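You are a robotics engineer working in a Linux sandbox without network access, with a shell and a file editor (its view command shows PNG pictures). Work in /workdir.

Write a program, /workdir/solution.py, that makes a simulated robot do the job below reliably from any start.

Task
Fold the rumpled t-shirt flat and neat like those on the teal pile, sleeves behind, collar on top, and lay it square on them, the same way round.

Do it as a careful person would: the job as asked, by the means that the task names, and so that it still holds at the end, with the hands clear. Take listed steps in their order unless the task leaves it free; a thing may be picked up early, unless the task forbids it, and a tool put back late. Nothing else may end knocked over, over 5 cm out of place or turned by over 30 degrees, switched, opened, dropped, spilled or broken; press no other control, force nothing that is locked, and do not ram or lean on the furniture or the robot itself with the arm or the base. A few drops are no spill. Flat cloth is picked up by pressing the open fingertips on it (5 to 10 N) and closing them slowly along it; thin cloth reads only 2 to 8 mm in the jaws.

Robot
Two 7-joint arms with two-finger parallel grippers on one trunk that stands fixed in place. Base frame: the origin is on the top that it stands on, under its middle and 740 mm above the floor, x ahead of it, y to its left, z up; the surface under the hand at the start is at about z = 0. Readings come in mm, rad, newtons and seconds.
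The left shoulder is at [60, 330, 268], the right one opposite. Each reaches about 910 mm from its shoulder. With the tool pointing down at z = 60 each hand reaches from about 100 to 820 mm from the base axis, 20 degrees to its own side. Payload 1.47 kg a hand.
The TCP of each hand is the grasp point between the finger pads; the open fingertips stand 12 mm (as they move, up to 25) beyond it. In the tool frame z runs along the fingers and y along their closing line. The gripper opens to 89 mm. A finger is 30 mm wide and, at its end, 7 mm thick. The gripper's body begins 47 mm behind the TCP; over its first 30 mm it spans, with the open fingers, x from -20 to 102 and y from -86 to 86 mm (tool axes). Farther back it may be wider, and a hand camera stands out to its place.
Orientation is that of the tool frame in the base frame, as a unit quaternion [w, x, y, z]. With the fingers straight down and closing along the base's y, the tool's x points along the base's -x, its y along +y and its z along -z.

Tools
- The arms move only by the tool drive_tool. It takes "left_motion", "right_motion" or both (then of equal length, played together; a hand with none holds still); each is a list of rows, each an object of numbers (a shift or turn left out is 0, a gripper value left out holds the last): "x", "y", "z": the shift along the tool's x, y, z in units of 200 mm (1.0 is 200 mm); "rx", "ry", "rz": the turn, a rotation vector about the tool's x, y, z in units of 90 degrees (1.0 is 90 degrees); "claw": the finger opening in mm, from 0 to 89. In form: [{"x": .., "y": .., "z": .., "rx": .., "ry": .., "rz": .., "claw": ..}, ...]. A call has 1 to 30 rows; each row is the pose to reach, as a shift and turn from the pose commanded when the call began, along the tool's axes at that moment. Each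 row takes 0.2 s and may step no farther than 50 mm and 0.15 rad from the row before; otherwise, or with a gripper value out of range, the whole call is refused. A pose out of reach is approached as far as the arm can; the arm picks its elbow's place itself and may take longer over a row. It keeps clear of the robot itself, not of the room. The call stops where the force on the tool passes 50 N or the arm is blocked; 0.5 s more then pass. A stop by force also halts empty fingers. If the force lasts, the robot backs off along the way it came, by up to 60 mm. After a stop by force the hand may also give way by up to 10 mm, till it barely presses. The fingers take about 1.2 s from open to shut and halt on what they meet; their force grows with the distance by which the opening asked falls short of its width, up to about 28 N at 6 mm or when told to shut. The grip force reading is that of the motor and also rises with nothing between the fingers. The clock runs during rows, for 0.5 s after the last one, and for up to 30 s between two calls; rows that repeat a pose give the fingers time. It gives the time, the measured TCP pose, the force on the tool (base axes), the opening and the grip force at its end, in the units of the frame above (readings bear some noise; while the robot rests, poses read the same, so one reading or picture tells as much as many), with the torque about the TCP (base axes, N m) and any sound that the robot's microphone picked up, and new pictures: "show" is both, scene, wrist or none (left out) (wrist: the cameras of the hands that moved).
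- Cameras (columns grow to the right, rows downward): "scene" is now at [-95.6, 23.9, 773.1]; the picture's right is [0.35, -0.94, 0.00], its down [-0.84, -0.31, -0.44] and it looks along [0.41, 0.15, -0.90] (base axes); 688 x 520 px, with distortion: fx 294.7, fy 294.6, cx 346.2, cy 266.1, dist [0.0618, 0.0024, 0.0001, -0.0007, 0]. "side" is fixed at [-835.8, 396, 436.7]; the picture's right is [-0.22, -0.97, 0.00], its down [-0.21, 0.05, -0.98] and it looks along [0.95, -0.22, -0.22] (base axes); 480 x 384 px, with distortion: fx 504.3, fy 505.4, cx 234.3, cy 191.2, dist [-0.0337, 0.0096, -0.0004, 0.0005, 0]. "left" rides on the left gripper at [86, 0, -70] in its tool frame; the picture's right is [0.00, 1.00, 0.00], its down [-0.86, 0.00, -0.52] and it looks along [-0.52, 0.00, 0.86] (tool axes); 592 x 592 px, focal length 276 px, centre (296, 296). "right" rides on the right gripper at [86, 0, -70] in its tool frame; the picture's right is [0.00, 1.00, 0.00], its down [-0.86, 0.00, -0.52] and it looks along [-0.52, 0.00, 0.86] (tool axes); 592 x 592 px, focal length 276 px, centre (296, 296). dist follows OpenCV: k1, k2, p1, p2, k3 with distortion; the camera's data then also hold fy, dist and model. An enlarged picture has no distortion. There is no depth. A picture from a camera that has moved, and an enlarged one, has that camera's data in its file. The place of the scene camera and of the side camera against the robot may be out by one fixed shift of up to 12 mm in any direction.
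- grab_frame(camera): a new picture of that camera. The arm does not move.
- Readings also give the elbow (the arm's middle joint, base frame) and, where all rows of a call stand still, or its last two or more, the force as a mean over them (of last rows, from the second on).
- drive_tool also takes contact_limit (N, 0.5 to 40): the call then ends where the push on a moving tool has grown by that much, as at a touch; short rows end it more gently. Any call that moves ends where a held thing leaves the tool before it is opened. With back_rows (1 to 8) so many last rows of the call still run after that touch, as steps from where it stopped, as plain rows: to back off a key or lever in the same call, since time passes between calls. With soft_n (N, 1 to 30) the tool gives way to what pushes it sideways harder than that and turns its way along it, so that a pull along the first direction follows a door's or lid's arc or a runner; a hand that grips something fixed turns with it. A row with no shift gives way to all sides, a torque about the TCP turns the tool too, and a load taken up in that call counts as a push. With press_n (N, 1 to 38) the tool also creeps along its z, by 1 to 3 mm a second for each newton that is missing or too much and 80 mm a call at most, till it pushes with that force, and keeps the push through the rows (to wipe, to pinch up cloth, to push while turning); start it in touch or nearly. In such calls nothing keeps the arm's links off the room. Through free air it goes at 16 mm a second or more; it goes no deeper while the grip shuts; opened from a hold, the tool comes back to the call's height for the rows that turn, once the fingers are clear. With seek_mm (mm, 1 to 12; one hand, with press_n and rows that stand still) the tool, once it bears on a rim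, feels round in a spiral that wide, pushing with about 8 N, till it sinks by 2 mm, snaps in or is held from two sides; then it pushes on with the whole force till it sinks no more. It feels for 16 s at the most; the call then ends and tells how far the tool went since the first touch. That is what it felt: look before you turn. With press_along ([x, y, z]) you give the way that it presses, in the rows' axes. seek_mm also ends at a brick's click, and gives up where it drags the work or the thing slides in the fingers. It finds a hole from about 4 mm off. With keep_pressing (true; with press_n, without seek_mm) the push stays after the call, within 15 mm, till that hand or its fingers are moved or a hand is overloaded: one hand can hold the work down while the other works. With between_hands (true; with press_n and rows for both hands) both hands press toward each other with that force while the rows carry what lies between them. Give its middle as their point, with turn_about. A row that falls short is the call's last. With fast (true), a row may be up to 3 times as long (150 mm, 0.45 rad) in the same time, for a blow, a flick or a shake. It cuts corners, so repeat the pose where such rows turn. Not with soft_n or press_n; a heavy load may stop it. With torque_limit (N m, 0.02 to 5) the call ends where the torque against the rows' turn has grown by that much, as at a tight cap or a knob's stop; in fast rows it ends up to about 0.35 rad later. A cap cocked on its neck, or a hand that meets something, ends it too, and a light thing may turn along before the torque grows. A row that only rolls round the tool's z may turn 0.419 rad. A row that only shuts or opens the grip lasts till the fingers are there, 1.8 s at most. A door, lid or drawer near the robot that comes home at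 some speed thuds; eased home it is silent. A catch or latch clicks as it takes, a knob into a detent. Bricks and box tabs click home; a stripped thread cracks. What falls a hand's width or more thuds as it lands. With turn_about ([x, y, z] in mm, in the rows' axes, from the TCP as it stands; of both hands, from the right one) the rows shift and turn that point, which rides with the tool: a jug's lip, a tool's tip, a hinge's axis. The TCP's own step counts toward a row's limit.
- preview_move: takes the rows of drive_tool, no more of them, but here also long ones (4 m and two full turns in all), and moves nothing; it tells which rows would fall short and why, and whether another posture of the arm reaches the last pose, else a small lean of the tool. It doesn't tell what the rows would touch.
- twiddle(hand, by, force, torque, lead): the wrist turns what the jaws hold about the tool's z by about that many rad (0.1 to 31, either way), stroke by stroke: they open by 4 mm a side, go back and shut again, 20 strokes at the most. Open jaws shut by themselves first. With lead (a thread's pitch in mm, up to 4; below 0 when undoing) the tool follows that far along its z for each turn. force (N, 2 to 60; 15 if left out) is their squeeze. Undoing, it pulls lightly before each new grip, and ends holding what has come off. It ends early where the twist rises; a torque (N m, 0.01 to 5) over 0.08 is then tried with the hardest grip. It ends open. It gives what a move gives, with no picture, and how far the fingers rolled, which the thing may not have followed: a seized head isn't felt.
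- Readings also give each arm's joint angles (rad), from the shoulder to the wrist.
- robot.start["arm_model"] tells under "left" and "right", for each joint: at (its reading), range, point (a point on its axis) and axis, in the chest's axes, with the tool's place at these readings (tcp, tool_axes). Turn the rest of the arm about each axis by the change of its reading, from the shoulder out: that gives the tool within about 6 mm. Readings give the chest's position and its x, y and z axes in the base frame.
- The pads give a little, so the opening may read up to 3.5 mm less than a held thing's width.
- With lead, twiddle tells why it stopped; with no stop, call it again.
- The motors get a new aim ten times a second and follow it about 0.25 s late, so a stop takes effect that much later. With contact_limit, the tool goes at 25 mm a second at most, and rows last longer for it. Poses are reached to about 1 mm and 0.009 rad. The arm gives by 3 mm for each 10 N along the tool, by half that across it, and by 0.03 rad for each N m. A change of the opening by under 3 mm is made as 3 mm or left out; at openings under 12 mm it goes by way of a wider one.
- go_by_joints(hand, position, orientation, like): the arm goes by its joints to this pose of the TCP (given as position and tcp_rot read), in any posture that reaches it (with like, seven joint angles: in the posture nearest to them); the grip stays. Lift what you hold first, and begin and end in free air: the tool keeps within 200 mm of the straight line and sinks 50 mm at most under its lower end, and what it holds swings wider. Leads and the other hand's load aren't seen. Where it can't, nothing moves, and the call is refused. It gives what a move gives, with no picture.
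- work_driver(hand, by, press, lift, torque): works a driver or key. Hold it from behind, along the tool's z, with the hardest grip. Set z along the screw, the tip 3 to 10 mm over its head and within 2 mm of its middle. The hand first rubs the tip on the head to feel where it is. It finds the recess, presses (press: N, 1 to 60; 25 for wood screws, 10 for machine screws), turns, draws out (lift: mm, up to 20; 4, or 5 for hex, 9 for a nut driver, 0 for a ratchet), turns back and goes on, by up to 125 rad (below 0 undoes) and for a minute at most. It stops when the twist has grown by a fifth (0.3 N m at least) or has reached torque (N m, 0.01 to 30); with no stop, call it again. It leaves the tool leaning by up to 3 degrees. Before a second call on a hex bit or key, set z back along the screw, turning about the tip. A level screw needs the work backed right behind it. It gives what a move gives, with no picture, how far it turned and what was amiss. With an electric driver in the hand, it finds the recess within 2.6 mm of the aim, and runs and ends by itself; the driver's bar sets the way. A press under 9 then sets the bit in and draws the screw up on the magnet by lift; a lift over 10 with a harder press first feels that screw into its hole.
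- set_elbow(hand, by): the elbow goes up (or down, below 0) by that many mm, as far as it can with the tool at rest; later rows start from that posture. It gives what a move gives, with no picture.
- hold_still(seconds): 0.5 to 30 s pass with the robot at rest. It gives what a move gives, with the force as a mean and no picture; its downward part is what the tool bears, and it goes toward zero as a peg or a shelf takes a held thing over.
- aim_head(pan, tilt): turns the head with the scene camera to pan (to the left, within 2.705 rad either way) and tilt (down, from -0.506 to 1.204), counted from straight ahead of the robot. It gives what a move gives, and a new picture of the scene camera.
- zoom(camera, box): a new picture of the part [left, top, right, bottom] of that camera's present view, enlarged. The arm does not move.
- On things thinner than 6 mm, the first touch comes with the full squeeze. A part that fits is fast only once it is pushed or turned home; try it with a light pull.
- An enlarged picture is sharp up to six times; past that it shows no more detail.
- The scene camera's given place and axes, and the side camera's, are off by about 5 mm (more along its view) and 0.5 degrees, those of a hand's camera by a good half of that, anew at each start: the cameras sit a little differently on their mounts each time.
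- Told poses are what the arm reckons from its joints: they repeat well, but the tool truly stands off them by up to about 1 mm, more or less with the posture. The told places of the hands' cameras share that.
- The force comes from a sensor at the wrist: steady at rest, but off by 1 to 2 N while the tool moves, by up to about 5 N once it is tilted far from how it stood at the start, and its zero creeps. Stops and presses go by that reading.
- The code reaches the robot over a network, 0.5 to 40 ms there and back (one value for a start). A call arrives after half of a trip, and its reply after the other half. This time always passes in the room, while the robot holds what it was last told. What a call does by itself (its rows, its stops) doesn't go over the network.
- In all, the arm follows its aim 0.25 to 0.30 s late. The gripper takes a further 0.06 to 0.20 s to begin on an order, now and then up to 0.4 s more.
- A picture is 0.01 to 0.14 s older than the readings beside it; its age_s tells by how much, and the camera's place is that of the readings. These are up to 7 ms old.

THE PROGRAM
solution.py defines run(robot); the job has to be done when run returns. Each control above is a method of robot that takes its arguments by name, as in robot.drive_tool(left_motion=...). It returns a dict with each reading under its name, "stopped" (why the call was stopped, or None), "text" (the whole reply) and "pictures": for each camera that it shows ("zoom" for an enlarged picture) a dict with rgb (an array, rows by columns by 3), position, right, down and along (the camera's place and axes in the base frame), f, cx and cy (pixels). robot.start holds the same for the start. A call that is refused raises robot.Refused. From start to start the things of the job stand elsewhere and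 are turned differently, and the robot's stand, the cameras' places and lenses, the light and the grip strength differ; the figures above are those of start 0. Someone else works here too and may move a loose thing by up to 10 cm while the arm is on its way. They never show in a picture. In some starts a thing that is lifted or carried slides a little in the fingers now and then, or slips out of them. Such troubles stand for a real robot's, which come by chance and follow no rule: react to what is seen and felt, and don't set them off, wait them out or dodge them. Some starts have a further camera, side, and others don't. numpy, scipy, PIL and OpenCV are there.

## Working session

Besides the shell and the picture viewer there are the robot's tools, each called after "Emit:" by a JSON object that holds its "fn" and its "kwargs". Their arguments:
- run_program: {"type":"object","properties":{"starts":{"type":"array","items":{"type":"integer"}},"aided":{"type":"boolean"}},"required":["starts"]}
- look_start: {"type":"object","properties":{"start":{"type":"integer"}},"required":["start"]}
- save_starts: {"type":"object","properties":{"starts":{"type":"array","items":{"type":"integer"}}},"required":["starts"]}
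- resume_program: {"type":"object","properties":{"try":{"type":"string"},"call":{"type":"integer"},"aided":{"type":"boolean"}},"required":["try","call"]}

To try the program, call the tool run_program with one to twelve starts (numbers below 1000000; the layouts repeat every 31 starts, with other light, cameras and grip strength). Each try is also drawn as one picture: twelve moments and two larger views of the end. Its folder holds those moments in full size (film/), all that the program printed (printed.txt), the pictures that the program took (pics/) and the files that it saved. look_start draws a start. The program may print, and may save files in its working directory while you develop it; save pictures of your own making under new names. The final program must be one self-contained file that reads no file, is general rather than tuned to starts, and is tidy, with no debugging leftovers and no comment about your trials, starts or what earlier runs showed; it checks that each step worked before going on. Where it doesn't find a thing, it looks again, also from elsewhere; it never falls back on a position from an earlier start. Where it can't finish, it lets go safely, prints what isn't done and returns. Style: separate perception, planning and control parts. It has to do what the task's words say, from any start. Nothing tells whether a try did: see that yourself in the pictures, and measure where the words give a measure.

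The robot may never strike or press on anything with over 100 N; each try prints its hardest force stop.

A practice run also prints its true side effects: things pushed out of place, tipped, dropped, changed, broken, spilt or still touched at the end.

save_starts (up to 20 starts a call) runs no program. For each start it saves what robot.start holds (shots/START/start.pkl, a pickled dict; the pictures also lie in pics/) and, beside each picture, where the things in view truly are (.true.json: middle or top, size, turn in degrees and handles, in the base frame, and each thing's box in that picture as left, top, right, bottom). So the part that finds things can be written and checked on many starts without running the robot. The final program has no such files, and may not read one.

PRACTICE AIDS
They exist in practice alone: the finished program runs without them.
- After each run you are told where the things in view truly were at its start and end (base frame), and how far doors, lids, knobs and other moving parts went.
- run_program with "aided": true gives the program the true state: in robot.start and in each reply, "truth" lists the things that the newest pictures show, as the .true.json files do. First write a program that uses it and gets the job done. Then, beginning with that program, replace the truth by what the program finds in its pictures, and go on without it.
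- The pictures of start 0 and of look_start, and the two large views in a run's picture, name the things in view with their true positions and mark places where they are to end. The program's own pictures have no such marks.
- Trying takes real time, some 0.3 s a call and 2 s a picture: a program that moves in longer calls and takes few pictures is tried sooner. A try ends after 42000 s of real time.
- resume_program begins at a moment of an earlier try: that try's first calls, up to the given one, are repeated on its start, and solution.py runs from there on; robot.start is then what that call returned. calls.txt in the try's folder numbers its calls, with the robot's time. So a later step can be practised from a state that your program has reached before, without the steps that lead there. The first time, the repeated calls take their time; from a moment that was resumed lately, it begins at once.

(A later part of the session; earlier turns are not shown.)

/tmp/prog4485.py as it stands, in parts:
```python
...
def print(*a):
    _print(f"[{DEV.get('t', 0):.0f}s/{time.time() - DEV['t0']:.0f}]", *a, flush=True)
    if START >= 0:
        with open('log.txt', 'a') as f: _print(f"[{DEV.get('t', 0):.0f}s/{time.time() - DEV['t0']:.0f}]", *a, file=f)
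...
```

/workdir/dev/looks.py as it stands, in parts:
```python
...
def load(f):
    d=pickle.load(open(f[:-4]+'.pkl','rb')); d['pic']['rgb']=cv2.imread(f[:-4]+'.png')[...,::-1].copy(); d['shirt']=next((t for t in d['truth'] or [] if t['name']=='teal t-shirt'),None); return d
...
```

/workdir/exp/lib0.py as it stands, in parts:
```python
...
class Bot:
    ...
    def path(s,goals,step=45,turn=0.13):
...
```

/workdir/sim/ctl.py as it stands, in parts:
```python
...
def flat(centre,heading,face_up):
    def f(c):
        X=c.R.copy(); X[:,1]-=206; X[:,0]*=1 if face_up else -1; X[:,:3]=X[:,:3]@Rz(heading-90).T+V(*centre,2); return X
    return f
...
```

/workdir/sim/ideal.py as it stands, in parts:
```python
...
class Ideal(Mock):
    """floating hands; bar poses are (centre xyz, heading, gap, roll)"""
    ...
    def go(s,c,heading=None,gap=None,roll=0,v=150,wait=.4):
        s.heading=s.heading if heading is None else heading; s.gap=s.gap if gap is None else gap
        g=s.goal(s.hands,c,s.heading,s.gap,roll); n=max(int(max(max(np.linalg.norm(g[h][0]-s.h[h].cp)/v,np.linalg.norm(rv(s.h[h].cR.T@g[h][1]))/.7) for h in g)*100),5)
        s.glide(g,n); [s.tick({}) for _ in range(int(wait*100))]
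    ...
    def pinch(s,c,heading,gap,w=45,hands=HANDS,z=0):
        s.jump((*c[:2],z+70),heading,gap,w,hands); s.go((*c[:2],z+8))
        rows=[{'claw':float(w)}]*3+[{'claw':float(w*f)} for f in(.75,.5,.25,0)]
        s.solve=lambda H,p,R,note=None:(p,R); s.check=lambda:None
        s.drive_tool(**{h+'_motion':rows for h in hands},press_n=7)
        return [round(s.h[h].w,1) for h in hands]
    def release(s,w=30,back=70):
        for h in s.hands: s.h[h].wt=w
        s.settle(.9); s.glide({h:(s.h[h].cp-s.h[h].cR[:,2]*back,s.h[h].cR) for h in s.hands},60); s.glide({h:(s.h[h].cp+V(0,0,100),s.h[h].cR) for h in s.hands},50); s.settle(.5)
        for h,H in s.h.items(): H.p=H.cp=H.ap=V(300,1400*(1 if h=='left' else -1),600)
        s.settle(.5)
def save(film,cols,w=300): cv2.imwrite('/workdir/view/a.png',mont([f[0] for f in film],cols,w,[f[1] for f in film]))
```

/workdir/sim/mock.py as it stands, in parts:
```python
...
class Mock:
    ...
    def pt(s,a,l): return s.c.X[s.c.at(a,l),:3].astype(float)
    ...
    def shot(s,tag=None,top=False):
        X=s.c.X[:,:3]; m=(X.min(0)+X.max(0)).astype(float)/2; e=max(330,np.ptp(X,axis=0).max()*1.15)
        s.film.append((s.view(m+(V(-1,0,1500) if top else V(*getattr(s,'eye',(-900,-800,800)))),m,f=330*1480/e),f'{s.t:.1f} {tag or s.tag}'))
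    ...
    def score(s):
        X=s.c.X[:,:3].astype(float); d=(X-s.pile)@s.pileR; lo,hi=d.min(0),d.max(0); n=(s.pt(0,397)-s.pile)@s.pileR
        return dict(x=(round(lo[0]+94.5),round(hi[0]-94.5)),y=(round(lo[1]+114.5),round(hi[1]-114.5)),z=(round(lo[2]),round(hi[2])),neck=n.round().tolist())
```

```bash
cd /workdir; cat sim/ctl.py | head -40; cat dev/plan1.py; cat tools/mont.py; ls shots | wc -l; nproc; free -g
```

```text
import numpy as np, cv2
exec(open('/workdir/exp/lib0.py').read()); exec(open('/workdir/exp/kin.py').read())
SG={'left':1,'right':-1}; OTHER={'left':'right','right':'left'}
def unit(v): v=np.asarray(v,float); return v/max(np.linalg.norm(v),1e-9)
def P3(p,z): return V(p[0],p[1],z)
def ori(yaw,lean=(0,0)):
    l=np.array(lean,float); n=np.linalg.norm(l)
    return (rot([l[1],-l[0],0],n) if n>1e-6 else np.eye(3))@down(yaw)
def azim(h,p): return np.degrees(np.arctan2(p[1]-330*SG[h],p[0]-60))
def pick_yaw(h,p,c,away=None,margin=16):
    az=azim(h,p); a=np.degrees(np.arctan2(c[1],c[0]))-90; best=None
    for k in range(-2,5):
        y=a+180*k; yc=np.clip(y,az+margin,az+360-margin); cost=abs(y-az-180)/180+abs(y-yc)/8
        if away is not None: cost-=1.5*down(y)[:2,0]@unit(away[:2])
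        if best is None or cost<best[0]: best=(cost,yc)
    return best[1]
def reach_lean(h,p):
    d=np.array(p[:2])-V(60,330*SG[h]); r=np.linalg.norm(d)
    if r<255: return -d/r*min(35,np.degrees((255-r)/200))
    if r>690: return d/r*min(50,np.degrees((r-690)/170))
    return V(0,0)
class Ctl(Bot):
    def __init__(s,robot): super().__init__(robot); s.kin={k:Kin(robot.start,k) for k in HANDS}
    def par(s,h):
        R=s.R(h); z=R[:,2]; lean=unit(z[:2])*np.degrees(np.arccos(np.clip(-z[2],-1,1))); x=(ori(0,lean)@down(0).T).T@R[:,0]
        y=np.degrees(np.arctan2(-x[1],-x[0])); az=azim(h,s.pos(h)); return np.array([az+(y-az)%360,*lean])
    def jgo(s,h,p,yaw,lean=(0,0)): goj(s,h,p,ori(yaw,lean))
    def mv(s,step=48,turn=8.0,**kw):
        goals={h:(kw[h] if isinstance(kw[h],list) else [kw[h]]) for h in HANDS if kw.get(h) is not None}
        for h in HANDS: kw.pop(h,None)
        cur={h:(s.pos(h),s.par(h)) for h in goals}; out={h:[] for h in goals}
        for k in range(max(len(g) for g in goals.values())):
            n=1; seg={}
            for h,g in goals.items():
                w=g[k] if k<len(g) else {}
                p=np.array(w.get('p',cur[h][0]),float); a=np.array([w.get('yaw',cur[h][1][0]),*w.get('lean',cur[h][1][1:])],float)
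                n=max(n,w.get('n',1),int(np.ceil(np.linalg.norm(p-cur[h][0])/w.get('step',step))),int(np.ceil((abs(a[0]-cur[h][1][0])**2+np.sum((a[1:]-cur[h][1][1:])**2))**.5/turn*1.05))); seg[h]=(p,a,w.get('claw'))
            for h,(p,a,c) in seg.items():
                for i in range(1,n+1):
                    ai=cur[h][1]+(a-cur[h][1])*i/n
import sys,pickle,time,os; os.environ['OMP_NUM_THREADS']='1'; sys.path[:0]=['/workdir/dev','/workdir/sim']
import glob; exec(''.join(open(f).read() for f in sorted(glob.glob('/workdir/src/*.py'))))
from feas import pile as truepile
from mock import EDGE,YMID
st=pickle.load(open('/workdir/shots/0/start.pkl','rb')); PS=Postures(st)
def planner(L):
    c,yaw=truepile(L); table=(GRID[...,0]<EDGE[L])&(abs(GRID[...,1]-YMID[L])<600)
    return Planner(PS,table,Frame(c[:2],wrap(yaw+90)))
def why(route,hands=HANDS):
    r,m=fill_in(route,hands); out=[]
    O={(h,f):PS.options(h,r,f) for h in hands for f in(0,1)}
    print('marks',m)
    for k,v in O.items(): print(k,[len(o[0]) for o in v])
    for fl in(0,1):
        for fr in(0,1):
            a,b=O['left',fl],O['right',fr]
            print(fl,fr,[int(mutual_gaps(x[5],y[5]).max()) if len(x[0]) and len(y[0]) else None for x,y in zip(a,b)], PS.leans({'left':a,'right':b},None)[0] if all(len(o[0]) for o in a+b) else '')
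if __name__=='__main__':
  for L in map(int,sys.argv[1:]):
    P=planner(L); print(L,P.pile,P.sides)
    body, sleeves = rectangle((-170, 170), (-120, 120)), rectangle((-255, 255), (-70, 70))
    for site in itertools.islice(P.sites(np.r_[body, sleeves], (90, 75, 105, 60, 120)), 6):
        for sense in(1,-1):
            t=time.time(); l=zigzag(site, sense, 0, 250, HALVING, (-30, 0, 30)); a=PS.plan(l,HANDS,PS.rest); b=P.stack(Frame(site.origin, site.heading + 90 * sense))
            print(site.origin.round(),site.heading,sense,bool(a),bool(b),round(time.time()-t,1))
import sys,cv2,numpy as np
def mont(ims,cols,w=None,labels=None):
    if w is None: w=ims[0].shape[1]
    h=int(w*ims[0].shape[0]/ims[0].shape[1])
    out=np.zeros((((len(ims)+cols-1)//cols)*h,cols*w,3),np.uint8)
    for i,im in enumerate(ims):
        s=min(w/im.shape[1],h/im.shape[0])
        r=cv2.resize(im,(int(im.shape[1]*s),int(im.shape[0]*s)),interpolation=cv2.INTER_AREA if s<1 else cv2.INTER_CUBIC)
        if r.ndim==2: r=cv2.cvtColor(r,cv2.COLOR_GRAY2BGR)
        if labels: 
            cv2.putText(r,str(labels[i]),(4,16),0,0.5,(0,0,0),3);cv2.putText(r,str(labels[i]),(4,16),0,0.5,(0,255,255),1)
        y,x=(i//cols)*h,(i%cols)*w
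        out[y:y+r.shape[0],x:x+r.shape[1]]=r
    return out
if __name__=='__main__':
    out,cols,w=sys.argv[1],int(sys.argv[2]),int(sys.argv[3])
    fs=sys.argv[4:]
    cv2.imwrite(out,mont([cv2.imread(f) for f in fs],cols,w,['/'.join(f.split('/')[-3:]).replace('/pics','')[-34:-4] for f in fs]))
40
2
               total        used        free      shared  buff/cache   available
Mem:               3           0           3           0           0           3
Swap:              0           0           0
```

```bash
cd /workdir; python tools/mont.py view/a.png 4 480 runs/010_start28/{012_look,013_turnover_scene,015_look,020_halve_scene,022_halve_scene,023_look,026_stack_scene,032_stack_scene,034_stack_scene,036_stack_scene,038_look,039_final_scene}.png; ls runs/010_start28/film; grep -n "" runs/010_start28/calls.txt | sed -n '1,400p' | awk 'NR%6==0' | cut -c1-60 | head -60
```

```text
00_0s.png
01_24s.png
02_53s.png
03_79s.png
04_101s.png
05_129s.png
06_162s.png
07_207s.png
08_216s.png
09_256s.png
10_271s.png
11_288s.png
6:6 9.0 s grab_frame
12:12 16.0 s go_by_joints
18:18 26.2 s drive_tool
24:24 41.6 s drive_tool
30:30 49.6 s grab_frame
36:36 58.3 s drive_tool
42:42 68.7 s drive_tool
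48:48 81.9 s drive_tool
54:54 88.5 s zoom
60:60 103.0 s drive_tool
66:66 109.1 s grab_frame
72:72 128.8 s aim_head
78:78 135.9 s drive_tool
84:84 144.6 s go_by_joints
90:90 154.3 s go_by_joints
96:96 167.8 s drive_tool
102:102 174.0 s drive_tool
108:108 184.5 s go_by_joints
114:114 197.0 s go_by_joints
120:120 207.1 s grab_frame
126:126 211.8 s grab_frame
132:132 215.8 s grab_frame
138:138 222.2 s drive_tool
144:144 234.6 s go_by_joints
150:150 248.0 s drive_tool
156:156 257.7 s set_elbow
162:162 262.6 s grab_frame
168:168 266.2 s drive_tool
174:174 271.0 s set_elbow
180:180 273.1 s zoom
186:186 276.3 s drive_tool
192:192 287.9 s grab_frame
```

View /workdir/view/a.png

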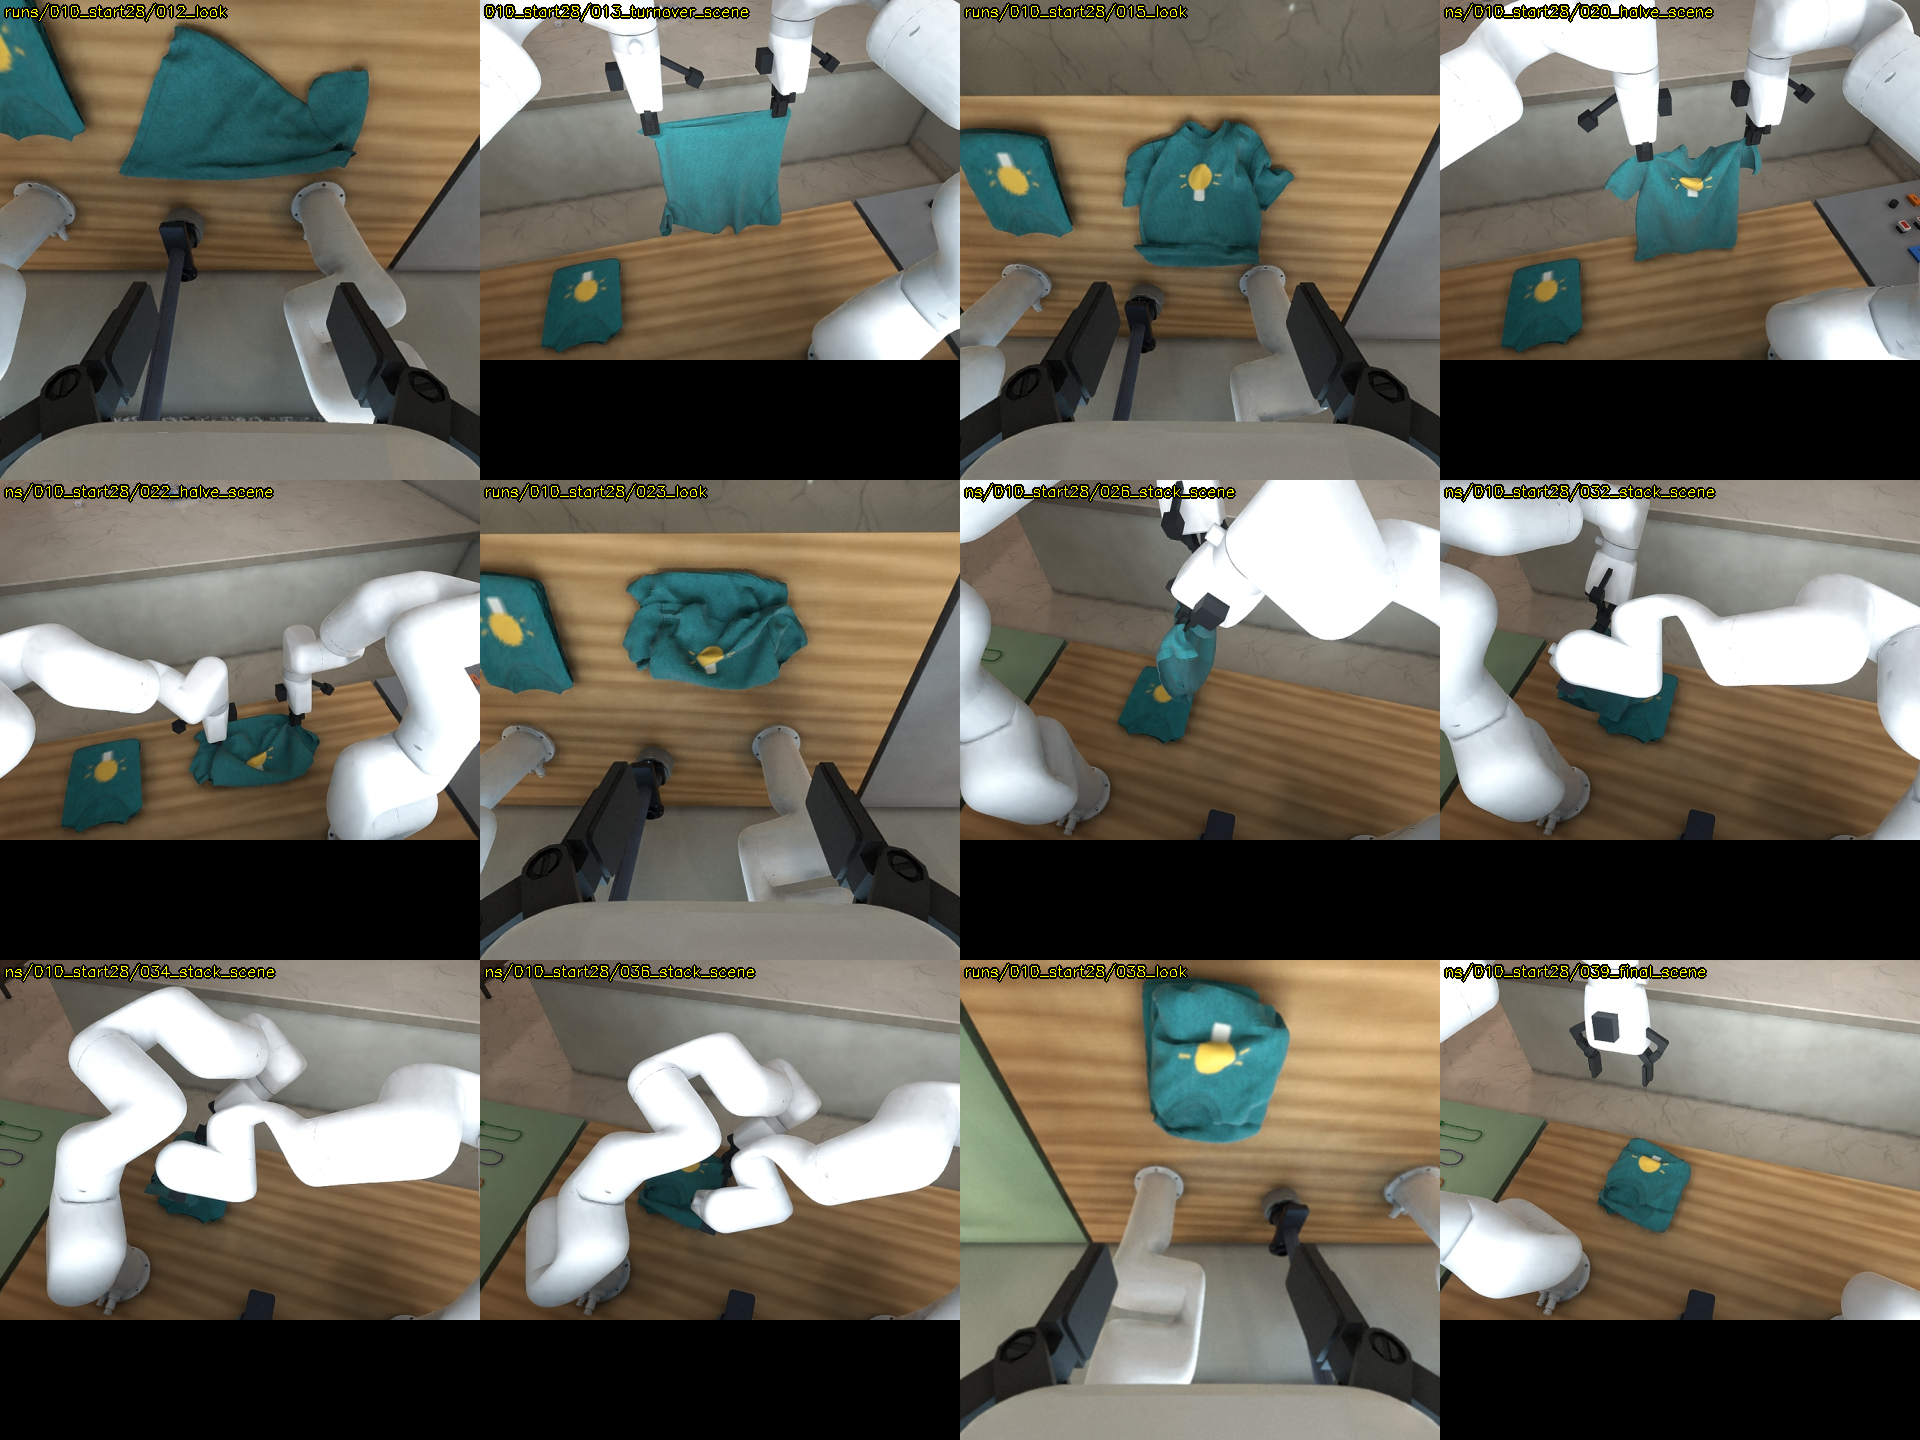

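```bash
cd /workdir; grep -h STACKED runs/010_start28/log.txt runs/010_start1/log.txt; python - <<'E'
import pickle,glob
for f in ['runs/010_start28/038_look.pkl','runs/010_start28/015_look.pkl','runs/010_start25/015_look.pkl','runs/010_start28/004_look.pkl']:
    d=pickle.load(open(f,'rb')); print(f); [print('  ',t) for t in d['truth']]
E
sed -n 104,118p runs/010_start28/calls.txt; grep -n "ERRAND\|shirt at" runs/010_start25/log.txt | cut -c1-200; grep -c . runs/010_start25/calls.txt
```

```text
[288s/5418] STACKED ['it sticks out over the pile', 'its front is not on top in the middle'] {'name': 'teal t-shirt', 'centre': [334.0, 197.0, 55.0], 'corners': [[216.0, 115.0, 24.0], [389.0, 94.0, 58.0], [430.0, 284.0, 65.0], [256.0, 312.0, 53.0]], 'top_z': 93.0, 'own_corners': [[216.0, 141.0, 19.0], [257.0, 281.0, 43.0], [363.0, 175.0, 43.0], [298.0, 177.0, 51.0]], 'lies_open': 0.3, 'neck': [277.0, 237.0, 57.0]}
[301s/5035] STACKED ['it sticks out over the pile', 'its front is not on top in the middle'] {'name': 'teal t-shirt', 'centre': [283.0, -206.0, 54.0], 'corners': [[387.0, -272.0, 43.0], [380.0, -113.0, 40.0], [186.0, -117.0, 48.0], [230.0, -333.0, 40.0]], 'top_z': 86.0, 'own_corners': [[377.0, -194.0, 43.0], [363.0, -264.0, 43.0], [312.0, -218.0, 43.0], [289.0, -228.0, 56.0]], 'lies_open': 0.28, 'neck': [378.0, -190.0, 58.0]}
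runs/010_start28/038_look.pkl
   {'name': 'teal t-shirt', 'centre': [334.0, 197.0, 55.0], 'corners': [[216.0, 115.0, 24.0], [389.0, 94.0, 58.0], [430.0, 284.0, 65.0], [256.0, 312.0, 53.0]], 'top_z': 93.0, 'own_corners': [[216.0, 141.0, 19.0], [257.0, 281.0, 43.0], [363.0, 175.0, 43.0], [298.0, 177.0, 51.0]], 'lies_open': 0.3, 'neck': [277.0, 237.0, 57.0]}
   {'name': 'folded teal t-shirt', 'centre': [328.0, 222.0, 31.0], 'size': [189.0, 229.0, 21.0], 'yaw': 89.0, 'tilt': 0, 'foot_top_z': [21.0, 42.0]}
   {'name': 'folded teal t-shirt', 'centre': [330.0, 232.0, 10.0], 'size': [189.0, 229.0, 21.0], 'yaw': 86.0, 'tilt': 0, 'foot_top_z': [-2.0, 22.0]}
runs/010_start28/015_look.pkl
   {'name': 'teal t-shirt', 'centre': [279.0, -158.0, 8.0], 'corners': [[137.0, -306.0, 23.0], [355.0, -354.0, 9.0], [394.0, -12.0, 3.0], [133.0, -13.0, 4.0]], 'top_z': 35.0, 'own_corners': [[189.0, 8.0, 17.0], [173.0, -282.0, 17.0], [364.0, -346.0, 7.0], [344.0, -21.0, 1.0]], 'lies_open': 0.65, 'neck': [437.0, -200.0, 16.0]}
   {'name': 'folded teal t-shirt', 'centre': [328.0, 222.0, 31.0], 'size': [189.0, 229.0, 21.0], 'yaw': 89.0, 'tilt': 0, 'foot_top_z': [21.0, 42.0]}
   {'name': 'folded teal t-shirt', 'centre': [330.0, 232.0, 10.0], 'size': [189.0, 229.0, 21.0], 'yaw': 86.0, 'tilt': 0, 'foot_top_z': [-2.0, 22.0]}
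runs/010_start25/015_look.pkl
   {'name': 'teal t-shirt', 'centre': [308.0, -203.0, 9.0], 'corners': [[169.0, -42.0, 5.0], [154.0, -354.0, 23.0], [409.0, -388.0, 14.0], [389.0, -11.0, 6.0]], 'top_z': 38.0, 'own_corners': [[197.0, -39.0, 15.0], [191.0, -338.0, 10.0], [387.0, -378.0, 1.0], [382.0, -31.0, 1.0]], 'lies_open': 0.67, 'neck': [458.0, -227.0, 10.0]}
   {'name': 'folded teal t-shirt', 'centre': [272.0, 210.0, 31.0], 'size': [189.0, 229.0, 21.0], 'yaw': 120.0, 'tilt': 0, 'foot_top_z': [21.0, 42.0]}
runs/010_start28/004_look.pkl
   {'name': 'teal t-shirt', 'centre': [242.0, 7.0, 26.0], 'corners': [[177.0, -88.0, 8.0], [338.0, -60.0, 5.0], [325.0, 63.0, 31.0], [174.0, 123.0, 7.0]], 'top_z': 73.0, 'own_corners': [[227.0, 18.0, 1.0], [242.0, -47.0, 1.0], [253.0, -88.0, 5.0], [200.0, 96.0, 1.0]], 'lies_open': 0.24, 'neck': [209.0, -104.0, 1.0]}
   {'name': 'folded teal t-shirt', 'centre': [328.0, 222.0, 31.0], 'size': [189.0, 229.0, 21.0], 'yaw': 89.0, 'tilt': 0, 'foot_top_z': [21.0, 42.0]}
   {'name': 'folded teal t-shirt', 'centre': [330.0, 232.0, 10.0], 'size': [189.0, 229.0, 21.0], 'yaw': 86.0, 'tilt': 0, 'foot_top_z': [-2.0, 22.0]}
104 177.3 s drive_tool
105 178.9 s go_by_joints
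106 180.3 s go_by_joints
107 181.7 s go_by_joints
108 184.5 s go_by_joints
109 186.1 s drive_tool
110 186.1 s grab_frame
111 187.6 s go_by_joints
112 187.6 s grab_frame
113 194.7 s go_by_joints
114 197.0 s go_by_joints
115 199.9 s go_by_joints
116 199.9 s grab_frame
117 199.9 s grab_frame
118 201.9 s drive_tool
3:[24s/64] shirt at [ 342. -141.] area 359 seen 0.96 len 271 neck [ 265. -162.] -155 fit 6.8 up False prints [] hem [[333.0, -224.0], [255.0, -53.0]] fit 9.1
6:[24s/65] ERRAND draw out ('right',) pinch [ 376. -246.    0.] -61 0 landing [351. 109. 545.] [ 351. -411.   25.] -90 {'right': 1}
12:[55s/672] shirt at [ 337. -206.] area 541 seen 0.92 len 449 neck [ 252. -150.] 175 fit 4.0 up False prints [] hem [[400.0, -66.0], [357.0, -376.0]] fit 8.3
15:[55s/673] ERRAND spread ('left', 'right') pinch [ 336. -205.    0.] 93 413 landing [ 477. -186.  325.] [ 187. -186.   25.] 90 {'left': 0, 'right': 0}
24:[106s/1522] shirt at [ 264. -196.] area 824 seen 1.00 len 505 neck [300. -44.] 52 fit 7.5 up False prints [] hem [[159.0, 32.0], [365.0, -115.0]] fit 4.2
28:[106s/1523] ERRAND turn over ('left', 'right') pinch [262. -41.   0.] 144 253 landing [ 477. -186.  417.] [ 187. -186.   25.] 90 {'left': 1, 'right': 1}
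37:[148s/2184] shirt at [ 286. -204.] area 949 seen 0.72 len 432 neck [ 436. -178.] 4 fit 6.7 up False prints [[-58.0, -30.0]] hem [[155.0, -341.0], [165.0, -67.0]] fit 3.9
39:[148s/2185] ERRAND draw out ('right',) pinch [ 393. -381.    0.] -51 0 landing [351. 109. 545.] [ 351. -411.   25.] -90 {'right': 1}
46:[184s/2871] shirt at [ 343. -203.] area 595 seen 0.99 len 457 neck [ 442. -136.] -3 fit 4.5 up False prints [[-42.0, -62.0]] hem [[337.0, -385.0], [257.0, -56.0]] fit 7.3
48:[184s/2872] ERRAND spread ('left', 'right') pinch [ 370. -202.    0.] 83 422 landing [ 477. -186.  325.] [ 187. -186.   25.] 90 {'left': 0, 'right': 0}
57:[233s/3661] shirt at [ 258. -202.] area 916 seen 0.94 len 480 neck [ 393. -124.] 9 fit 7.7 up False prints [] hem [[360.0, -32.0], [380.0, -281.0]] fit 4.0
59:[233s/3661] ERRAND draw out ('right',) pinch [134.  14.   0.] 176 0 landing [351. 109. 545.] [ 351. -411.   25.] 90 {'right': 0}
66:[265s/4416] shirt at [ 362. -249.] area 497 seen 0.96 len 445 neck [ 280. -232.] -169 fit 6.2 up False prints [] hem [[441.0, -69.0], [387.0, -359.0]] fit 6.5
68:[265s/4417] ERRAND spread ('left', 'right') pinch [ 401. -248.    0.] 79 411 landing [ 477. -186.  325.] [ 187. -186.   25.] 90 {'left': 0, 'right': 0}
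77:[317s/5502] shirt at [ 270. -204.] area 962 seen 0.79 len 528 neck [ 356. -326.] -40 fit 2.7 up False prints [] hem [[166.0, -445.0], [155.0, -85.0]] fit 6.4
80:[317s/5505] ERRAND halve ('left', 'right') pinch [ 326. -302.    0.] 230 250 landing [ 442. -226.  385.] [ 404. -226.   12.] 90 {'left': 1, 'right': 1}
94:[374s/6292] shirt at [ 355. -215.] area 700 seen 0.95 len 406 neck [ 250. -304.] -173 fit 6.5 up False prints [[-79.0, -72.0]] hem [[445.0, -126.0], [438.0, -385.0]] fit 3.7
97:[374s/6293] ERRAND turn over ('left', 'right') pinch [ 442. -255.    0.] 88 259 landing [ 477. -186.  417.] [ 187. -186.   25.] 90 {'left': 0, 'right': 0}
230
```

```bash
mkdir -p /workdir/sim/cache; cd /workdir/sim; cat > d2.py <<'E'
from ideal import *
import pickle
def halved(lg,lf=183,gap=250,**k):
    f=f'/workdir/sim/cache/half_{lg}_{lf}_{gap}_{sorted(k.items())}.npy'
    if not os.path.exists(f):
        m=Ideal(ctl.flat((300,0),0,True),lg=lg,**k); x0=94
        m.pinch((x0+lf,0),90,gap); m.go((412,0,265)); m.go((402,0,228)); m.go((200,0,12),roll=20); m.release(); np.save(f,m.c.X)
    return np.load(f)
def topmap(m):
    X=m.c.X[:,:3].astype(float); d=(X-m.pile)@m.pileR; T=m.c.tri
    w=np.array([(a,b,1-a-b) for a in(0,.33,.66,1) for b in(0,.33,.66,1) if a+b<=1.01])
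    P=(d[T][:,None]*w[None,:,:,None]).sum(2).reshape(-1,3); R=(m.c.R[T][:,None,:,:2]*w[None,:,:,None]).sum(2).reshape(-1,2)
    i=np.clip(((P[:,:2]+200)/5).astype(int),0,79); o=np.argsort(P[:,2]); H=np.full((80,80),np.nan); M=np.full((80,80,2),np.nan); H[i[o,0],i[o,1]]=P[o,2]; M[i[o,0],i[o,1]]=R[o]
    return H,M
def report(m):
    s=m.score(); H,M=topmap(m); c=H[24:56,22:58]; n=np.isfinite(H).sum()
    s['rms']=round(float(np.nanstd(c)),1); s['med']=round(float(np.nanmedian(c))); s['sleeve%']=round(100*(abs(M[...,0])>170).sum()/n); s['low%']=round(100*(M[...,1]<150).sum()/n); s['neck']=[int(v) for v in s['neck']]
    return s
def W(lg,path,line=95,pins=(15,150),roll=33,rel=30,shots=False,v=140,lf=183,back=70,**k):
    m=Ideal(halved(lg,lf,**k),lg=lg,**k); X=m.c.X; b=X[:,0].min(); L=np.ptp(X[:,0]); y=m.pt(0,272)[1]; c=b+np.mean(pins); px=300+np.mean(pins)-L/2
    o=m.pinch((c,y+line),0,np.ptp(pins)); m.go((c,y+50,330),v=230,wait=0); G=lambda a,z,**k:m.go((px,-500+a,42+z),**k); m.eye=(-900,-510,200)
    G(*path[0],v=230)
    for i,p in enumerate(path[1:]):
        G(*p[:2],roll=-(p[2] if len(p)>2 else roll*(i==len(path)-2)),v=v)
        if shots: m.shot()
    m.release(rel,back)
    if shots: m.shot()
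    m.eye=(900,-800,700); m.shot(str(lg)); m.shot(str(path[-1]),True); r=report(m); return m.film,dict(L=round(L),o=o,**r)
def job(a):
    f,r=eval(a); print(a,r,flush=True); return f
if __name__=='__main__':
    import multiprocessing as mp
    with mp.Pool(2) as p: F=p.map(job,sys.argv[2:],1)
    save(sum(F,[]),int(sys.argv[1]),280)
E
time python d2.py 7 "W(23,[(100,385),(75,360),(-108,185),(0,105,15),(72,8)],shots=1)" "W(26,[(100,385),(75,360),(-108,185),(0,105,15),(72,8)],shots=1)" "W(23,[(90,385),(65,360),(-100,195),(0,105,15),(72,8)],shots=1)" "W(20,[(100,385),(75,360),(-108,185),(0,105,15),(72,8)],shots=1)"
```

```text
W(23,[(100,385),(75,360),(-108,185),(0,105,15),(72,8)],shots=1) {'L': 238, 'o': [np.float64(8.1), np.float64(8.2)], 'x': (-55, -14), 'y': (-24, 13), 'z': (2, 66), 'neck': [-64, 109, 44], 'rms': 5.6, 'med': 56, 'sleeve%': 0, 'low%': 0}
W(26,[(100,385),(75,360),(-108,185),(0,105,15),(72,8)],shots=1) {'L': 239, 'o': [np.float64(7.0), np.float64(7.8)], 'x': (-70, 5), 'y': (-28, 8), 'z': (2, 81), 'neck': [-6, 102, 44], 'rms': 8.6, 'med': 55, 'sleeve%': 0, 'low%': 1}
W(23,[(90,385),(65,360),(-100,195),(0,105,15),(72,8)],shots=1) {'L': 238, 'o': [np.float64(8.1), np.float64(8.2)], 'x': (-85, 0), 'y': (-21, 16), 'z': (2, 72), 'neck': [-34, 110, 44], 'rms': 7.4, 'med': 55, 'sleeve%': 0, 'low%': 0}
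W(20,[(100,385),(75,360),(-108,185),(0,105,15),(72,8)],shots=1) {'L': 236, 'o': [np.float64(6.5), np.float64(7.3)], 'x': (-5, 22), 'y': (-10, 2), 'z': (28, 72), 'neck': [24, 97, 44], 'rms': 4.7, 'med': 58, 'sleeve%': 0, 'low%': 0}
real	0m28.842s
user	0m49.101s
sys	0m0.226s
```

View /workdir/view/a.png

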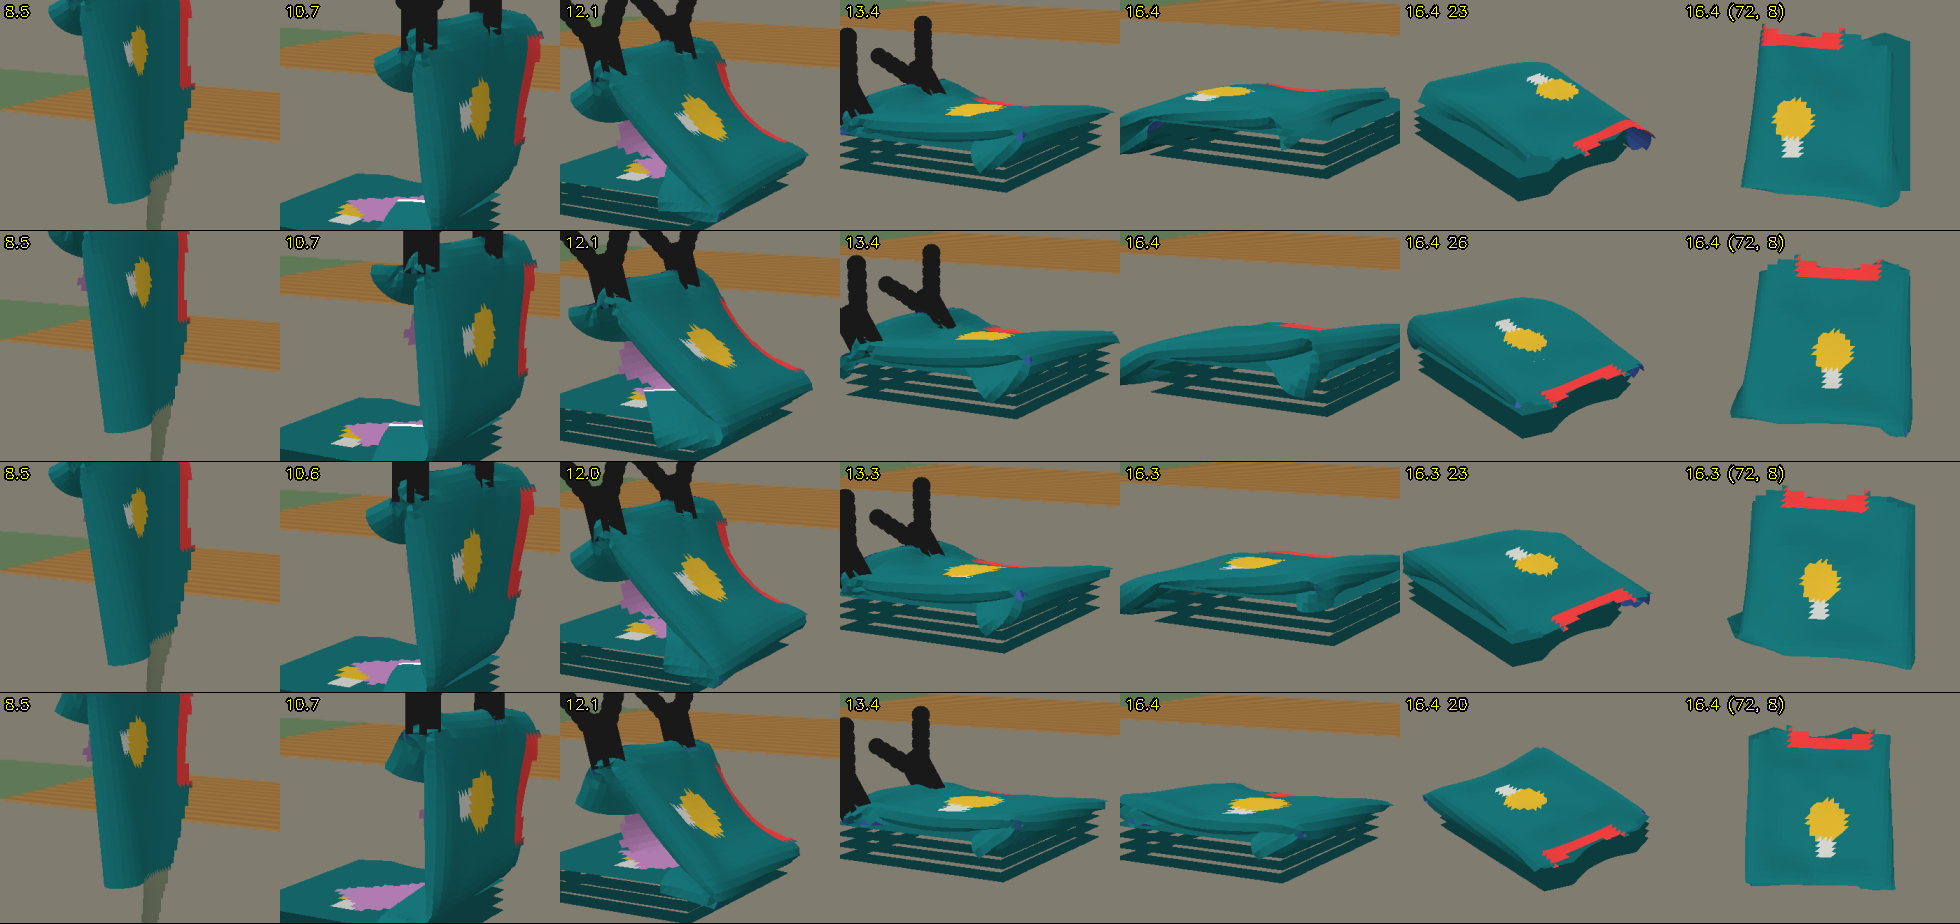

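```bash
cd /workdir; cat runs/010_start13/log.txt runs/010_start4/log.txt | cut -c1-200; ls runs/010_start13 runs/010_start4; python tools/mont.py view/a.png 4 480 runs/010_start13/00[1-4]_look.png runs/010_start4/00[1-4]_look.png
```

```text
[13s/31] pile False [([264.0, 410.0, 31.0], 198.0), ([262.0, 414.0, 10.0], 195.0)]
[21s/55] pile False [([264.0, 410.0, 31.0], 198.0), ([262.0, 414.0, 10.0], 195.0)]
[25s/69] pile False [([264.0, 410.0, 31.0], 198.0), ([262.0, 414.0, 10.0], 195.0)]
[29s/82] pile False [([264.0, 410.0, 31.0], 198.0), ([262.0, 414.0, 10.0], 195.0)]
[37s/108] pile False [([264.0, 410.0, 31.0], 198.0), ([262.0, 414.0, 10.0], 195.0)]
[37s/108] The shirt is not folded on the pile: the pile was not found
[12s/27] pile False [([285.0, 296.0, 31.0], 174.0), ([287.0, 309.0, 10.0], 172.0)]
[16s/41] pile False [([285.0, 296.0, 31.0], 174.0), ([287.0, 309.0, 10.0], 172.0)]
[21s/54] pile False [([285.0, 296.0, 31.0], 174.0), ([287.0, 309.0, 10.0], 172.0)]
[28s/77] pile False [([285.0, 296.0, 31.0], 174.0), ([287.0, 309.0, 10.0], 172.0)]
[34s/92] pile False [([285.0, 296.0, 31.0], 174.0), ([287.0, 309.0, 10.0], 172.0)]
[41s/117] pile False [([285.0, 296.0, 31.0], 174.0), ([287.0, 309.0, 10.0], 172.0)]
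[41s/117] The shirt is not folded on the pile: the pile was not found
runs/010_start13:
001_look.pkl
001_look.png
002_look.pkl
002_look.png
003_look.pkl
003_look.png
004_look.pkl
004_look.png
005_look.pkl
005_look.png
006_look.pkl
006_look.png
007_look.pkl
007_look.png
008_look.pkl
008_look.png
009_look.pkl
009_look.png
010_look.pkl
010_look.png
011_look.pkl
011_look.png
calls.txt
film
film.png
log.txt
pics
printed.txt
solution.py

runs/010_start4:
001_look.pkl
001_look.png
002_look.pkl
002_look.png
003_look.pkl
003_look.png
004_look.pkl
004_look.png
005_look.pkl
005_look.png
006_look.pkl
006_look.png
007_look.pkl
007_look.png
008_look.pkl
008_look.png
009_look.pkl
009_look.png
010_look.pkl
010_look.png
011_look.pkl
011_look.png
012_look.pkl
012_look.png
013_look.pkl
013_look.png
calls.txt
film
film.png
log.txt
pics
printed.txt
solution.py
```

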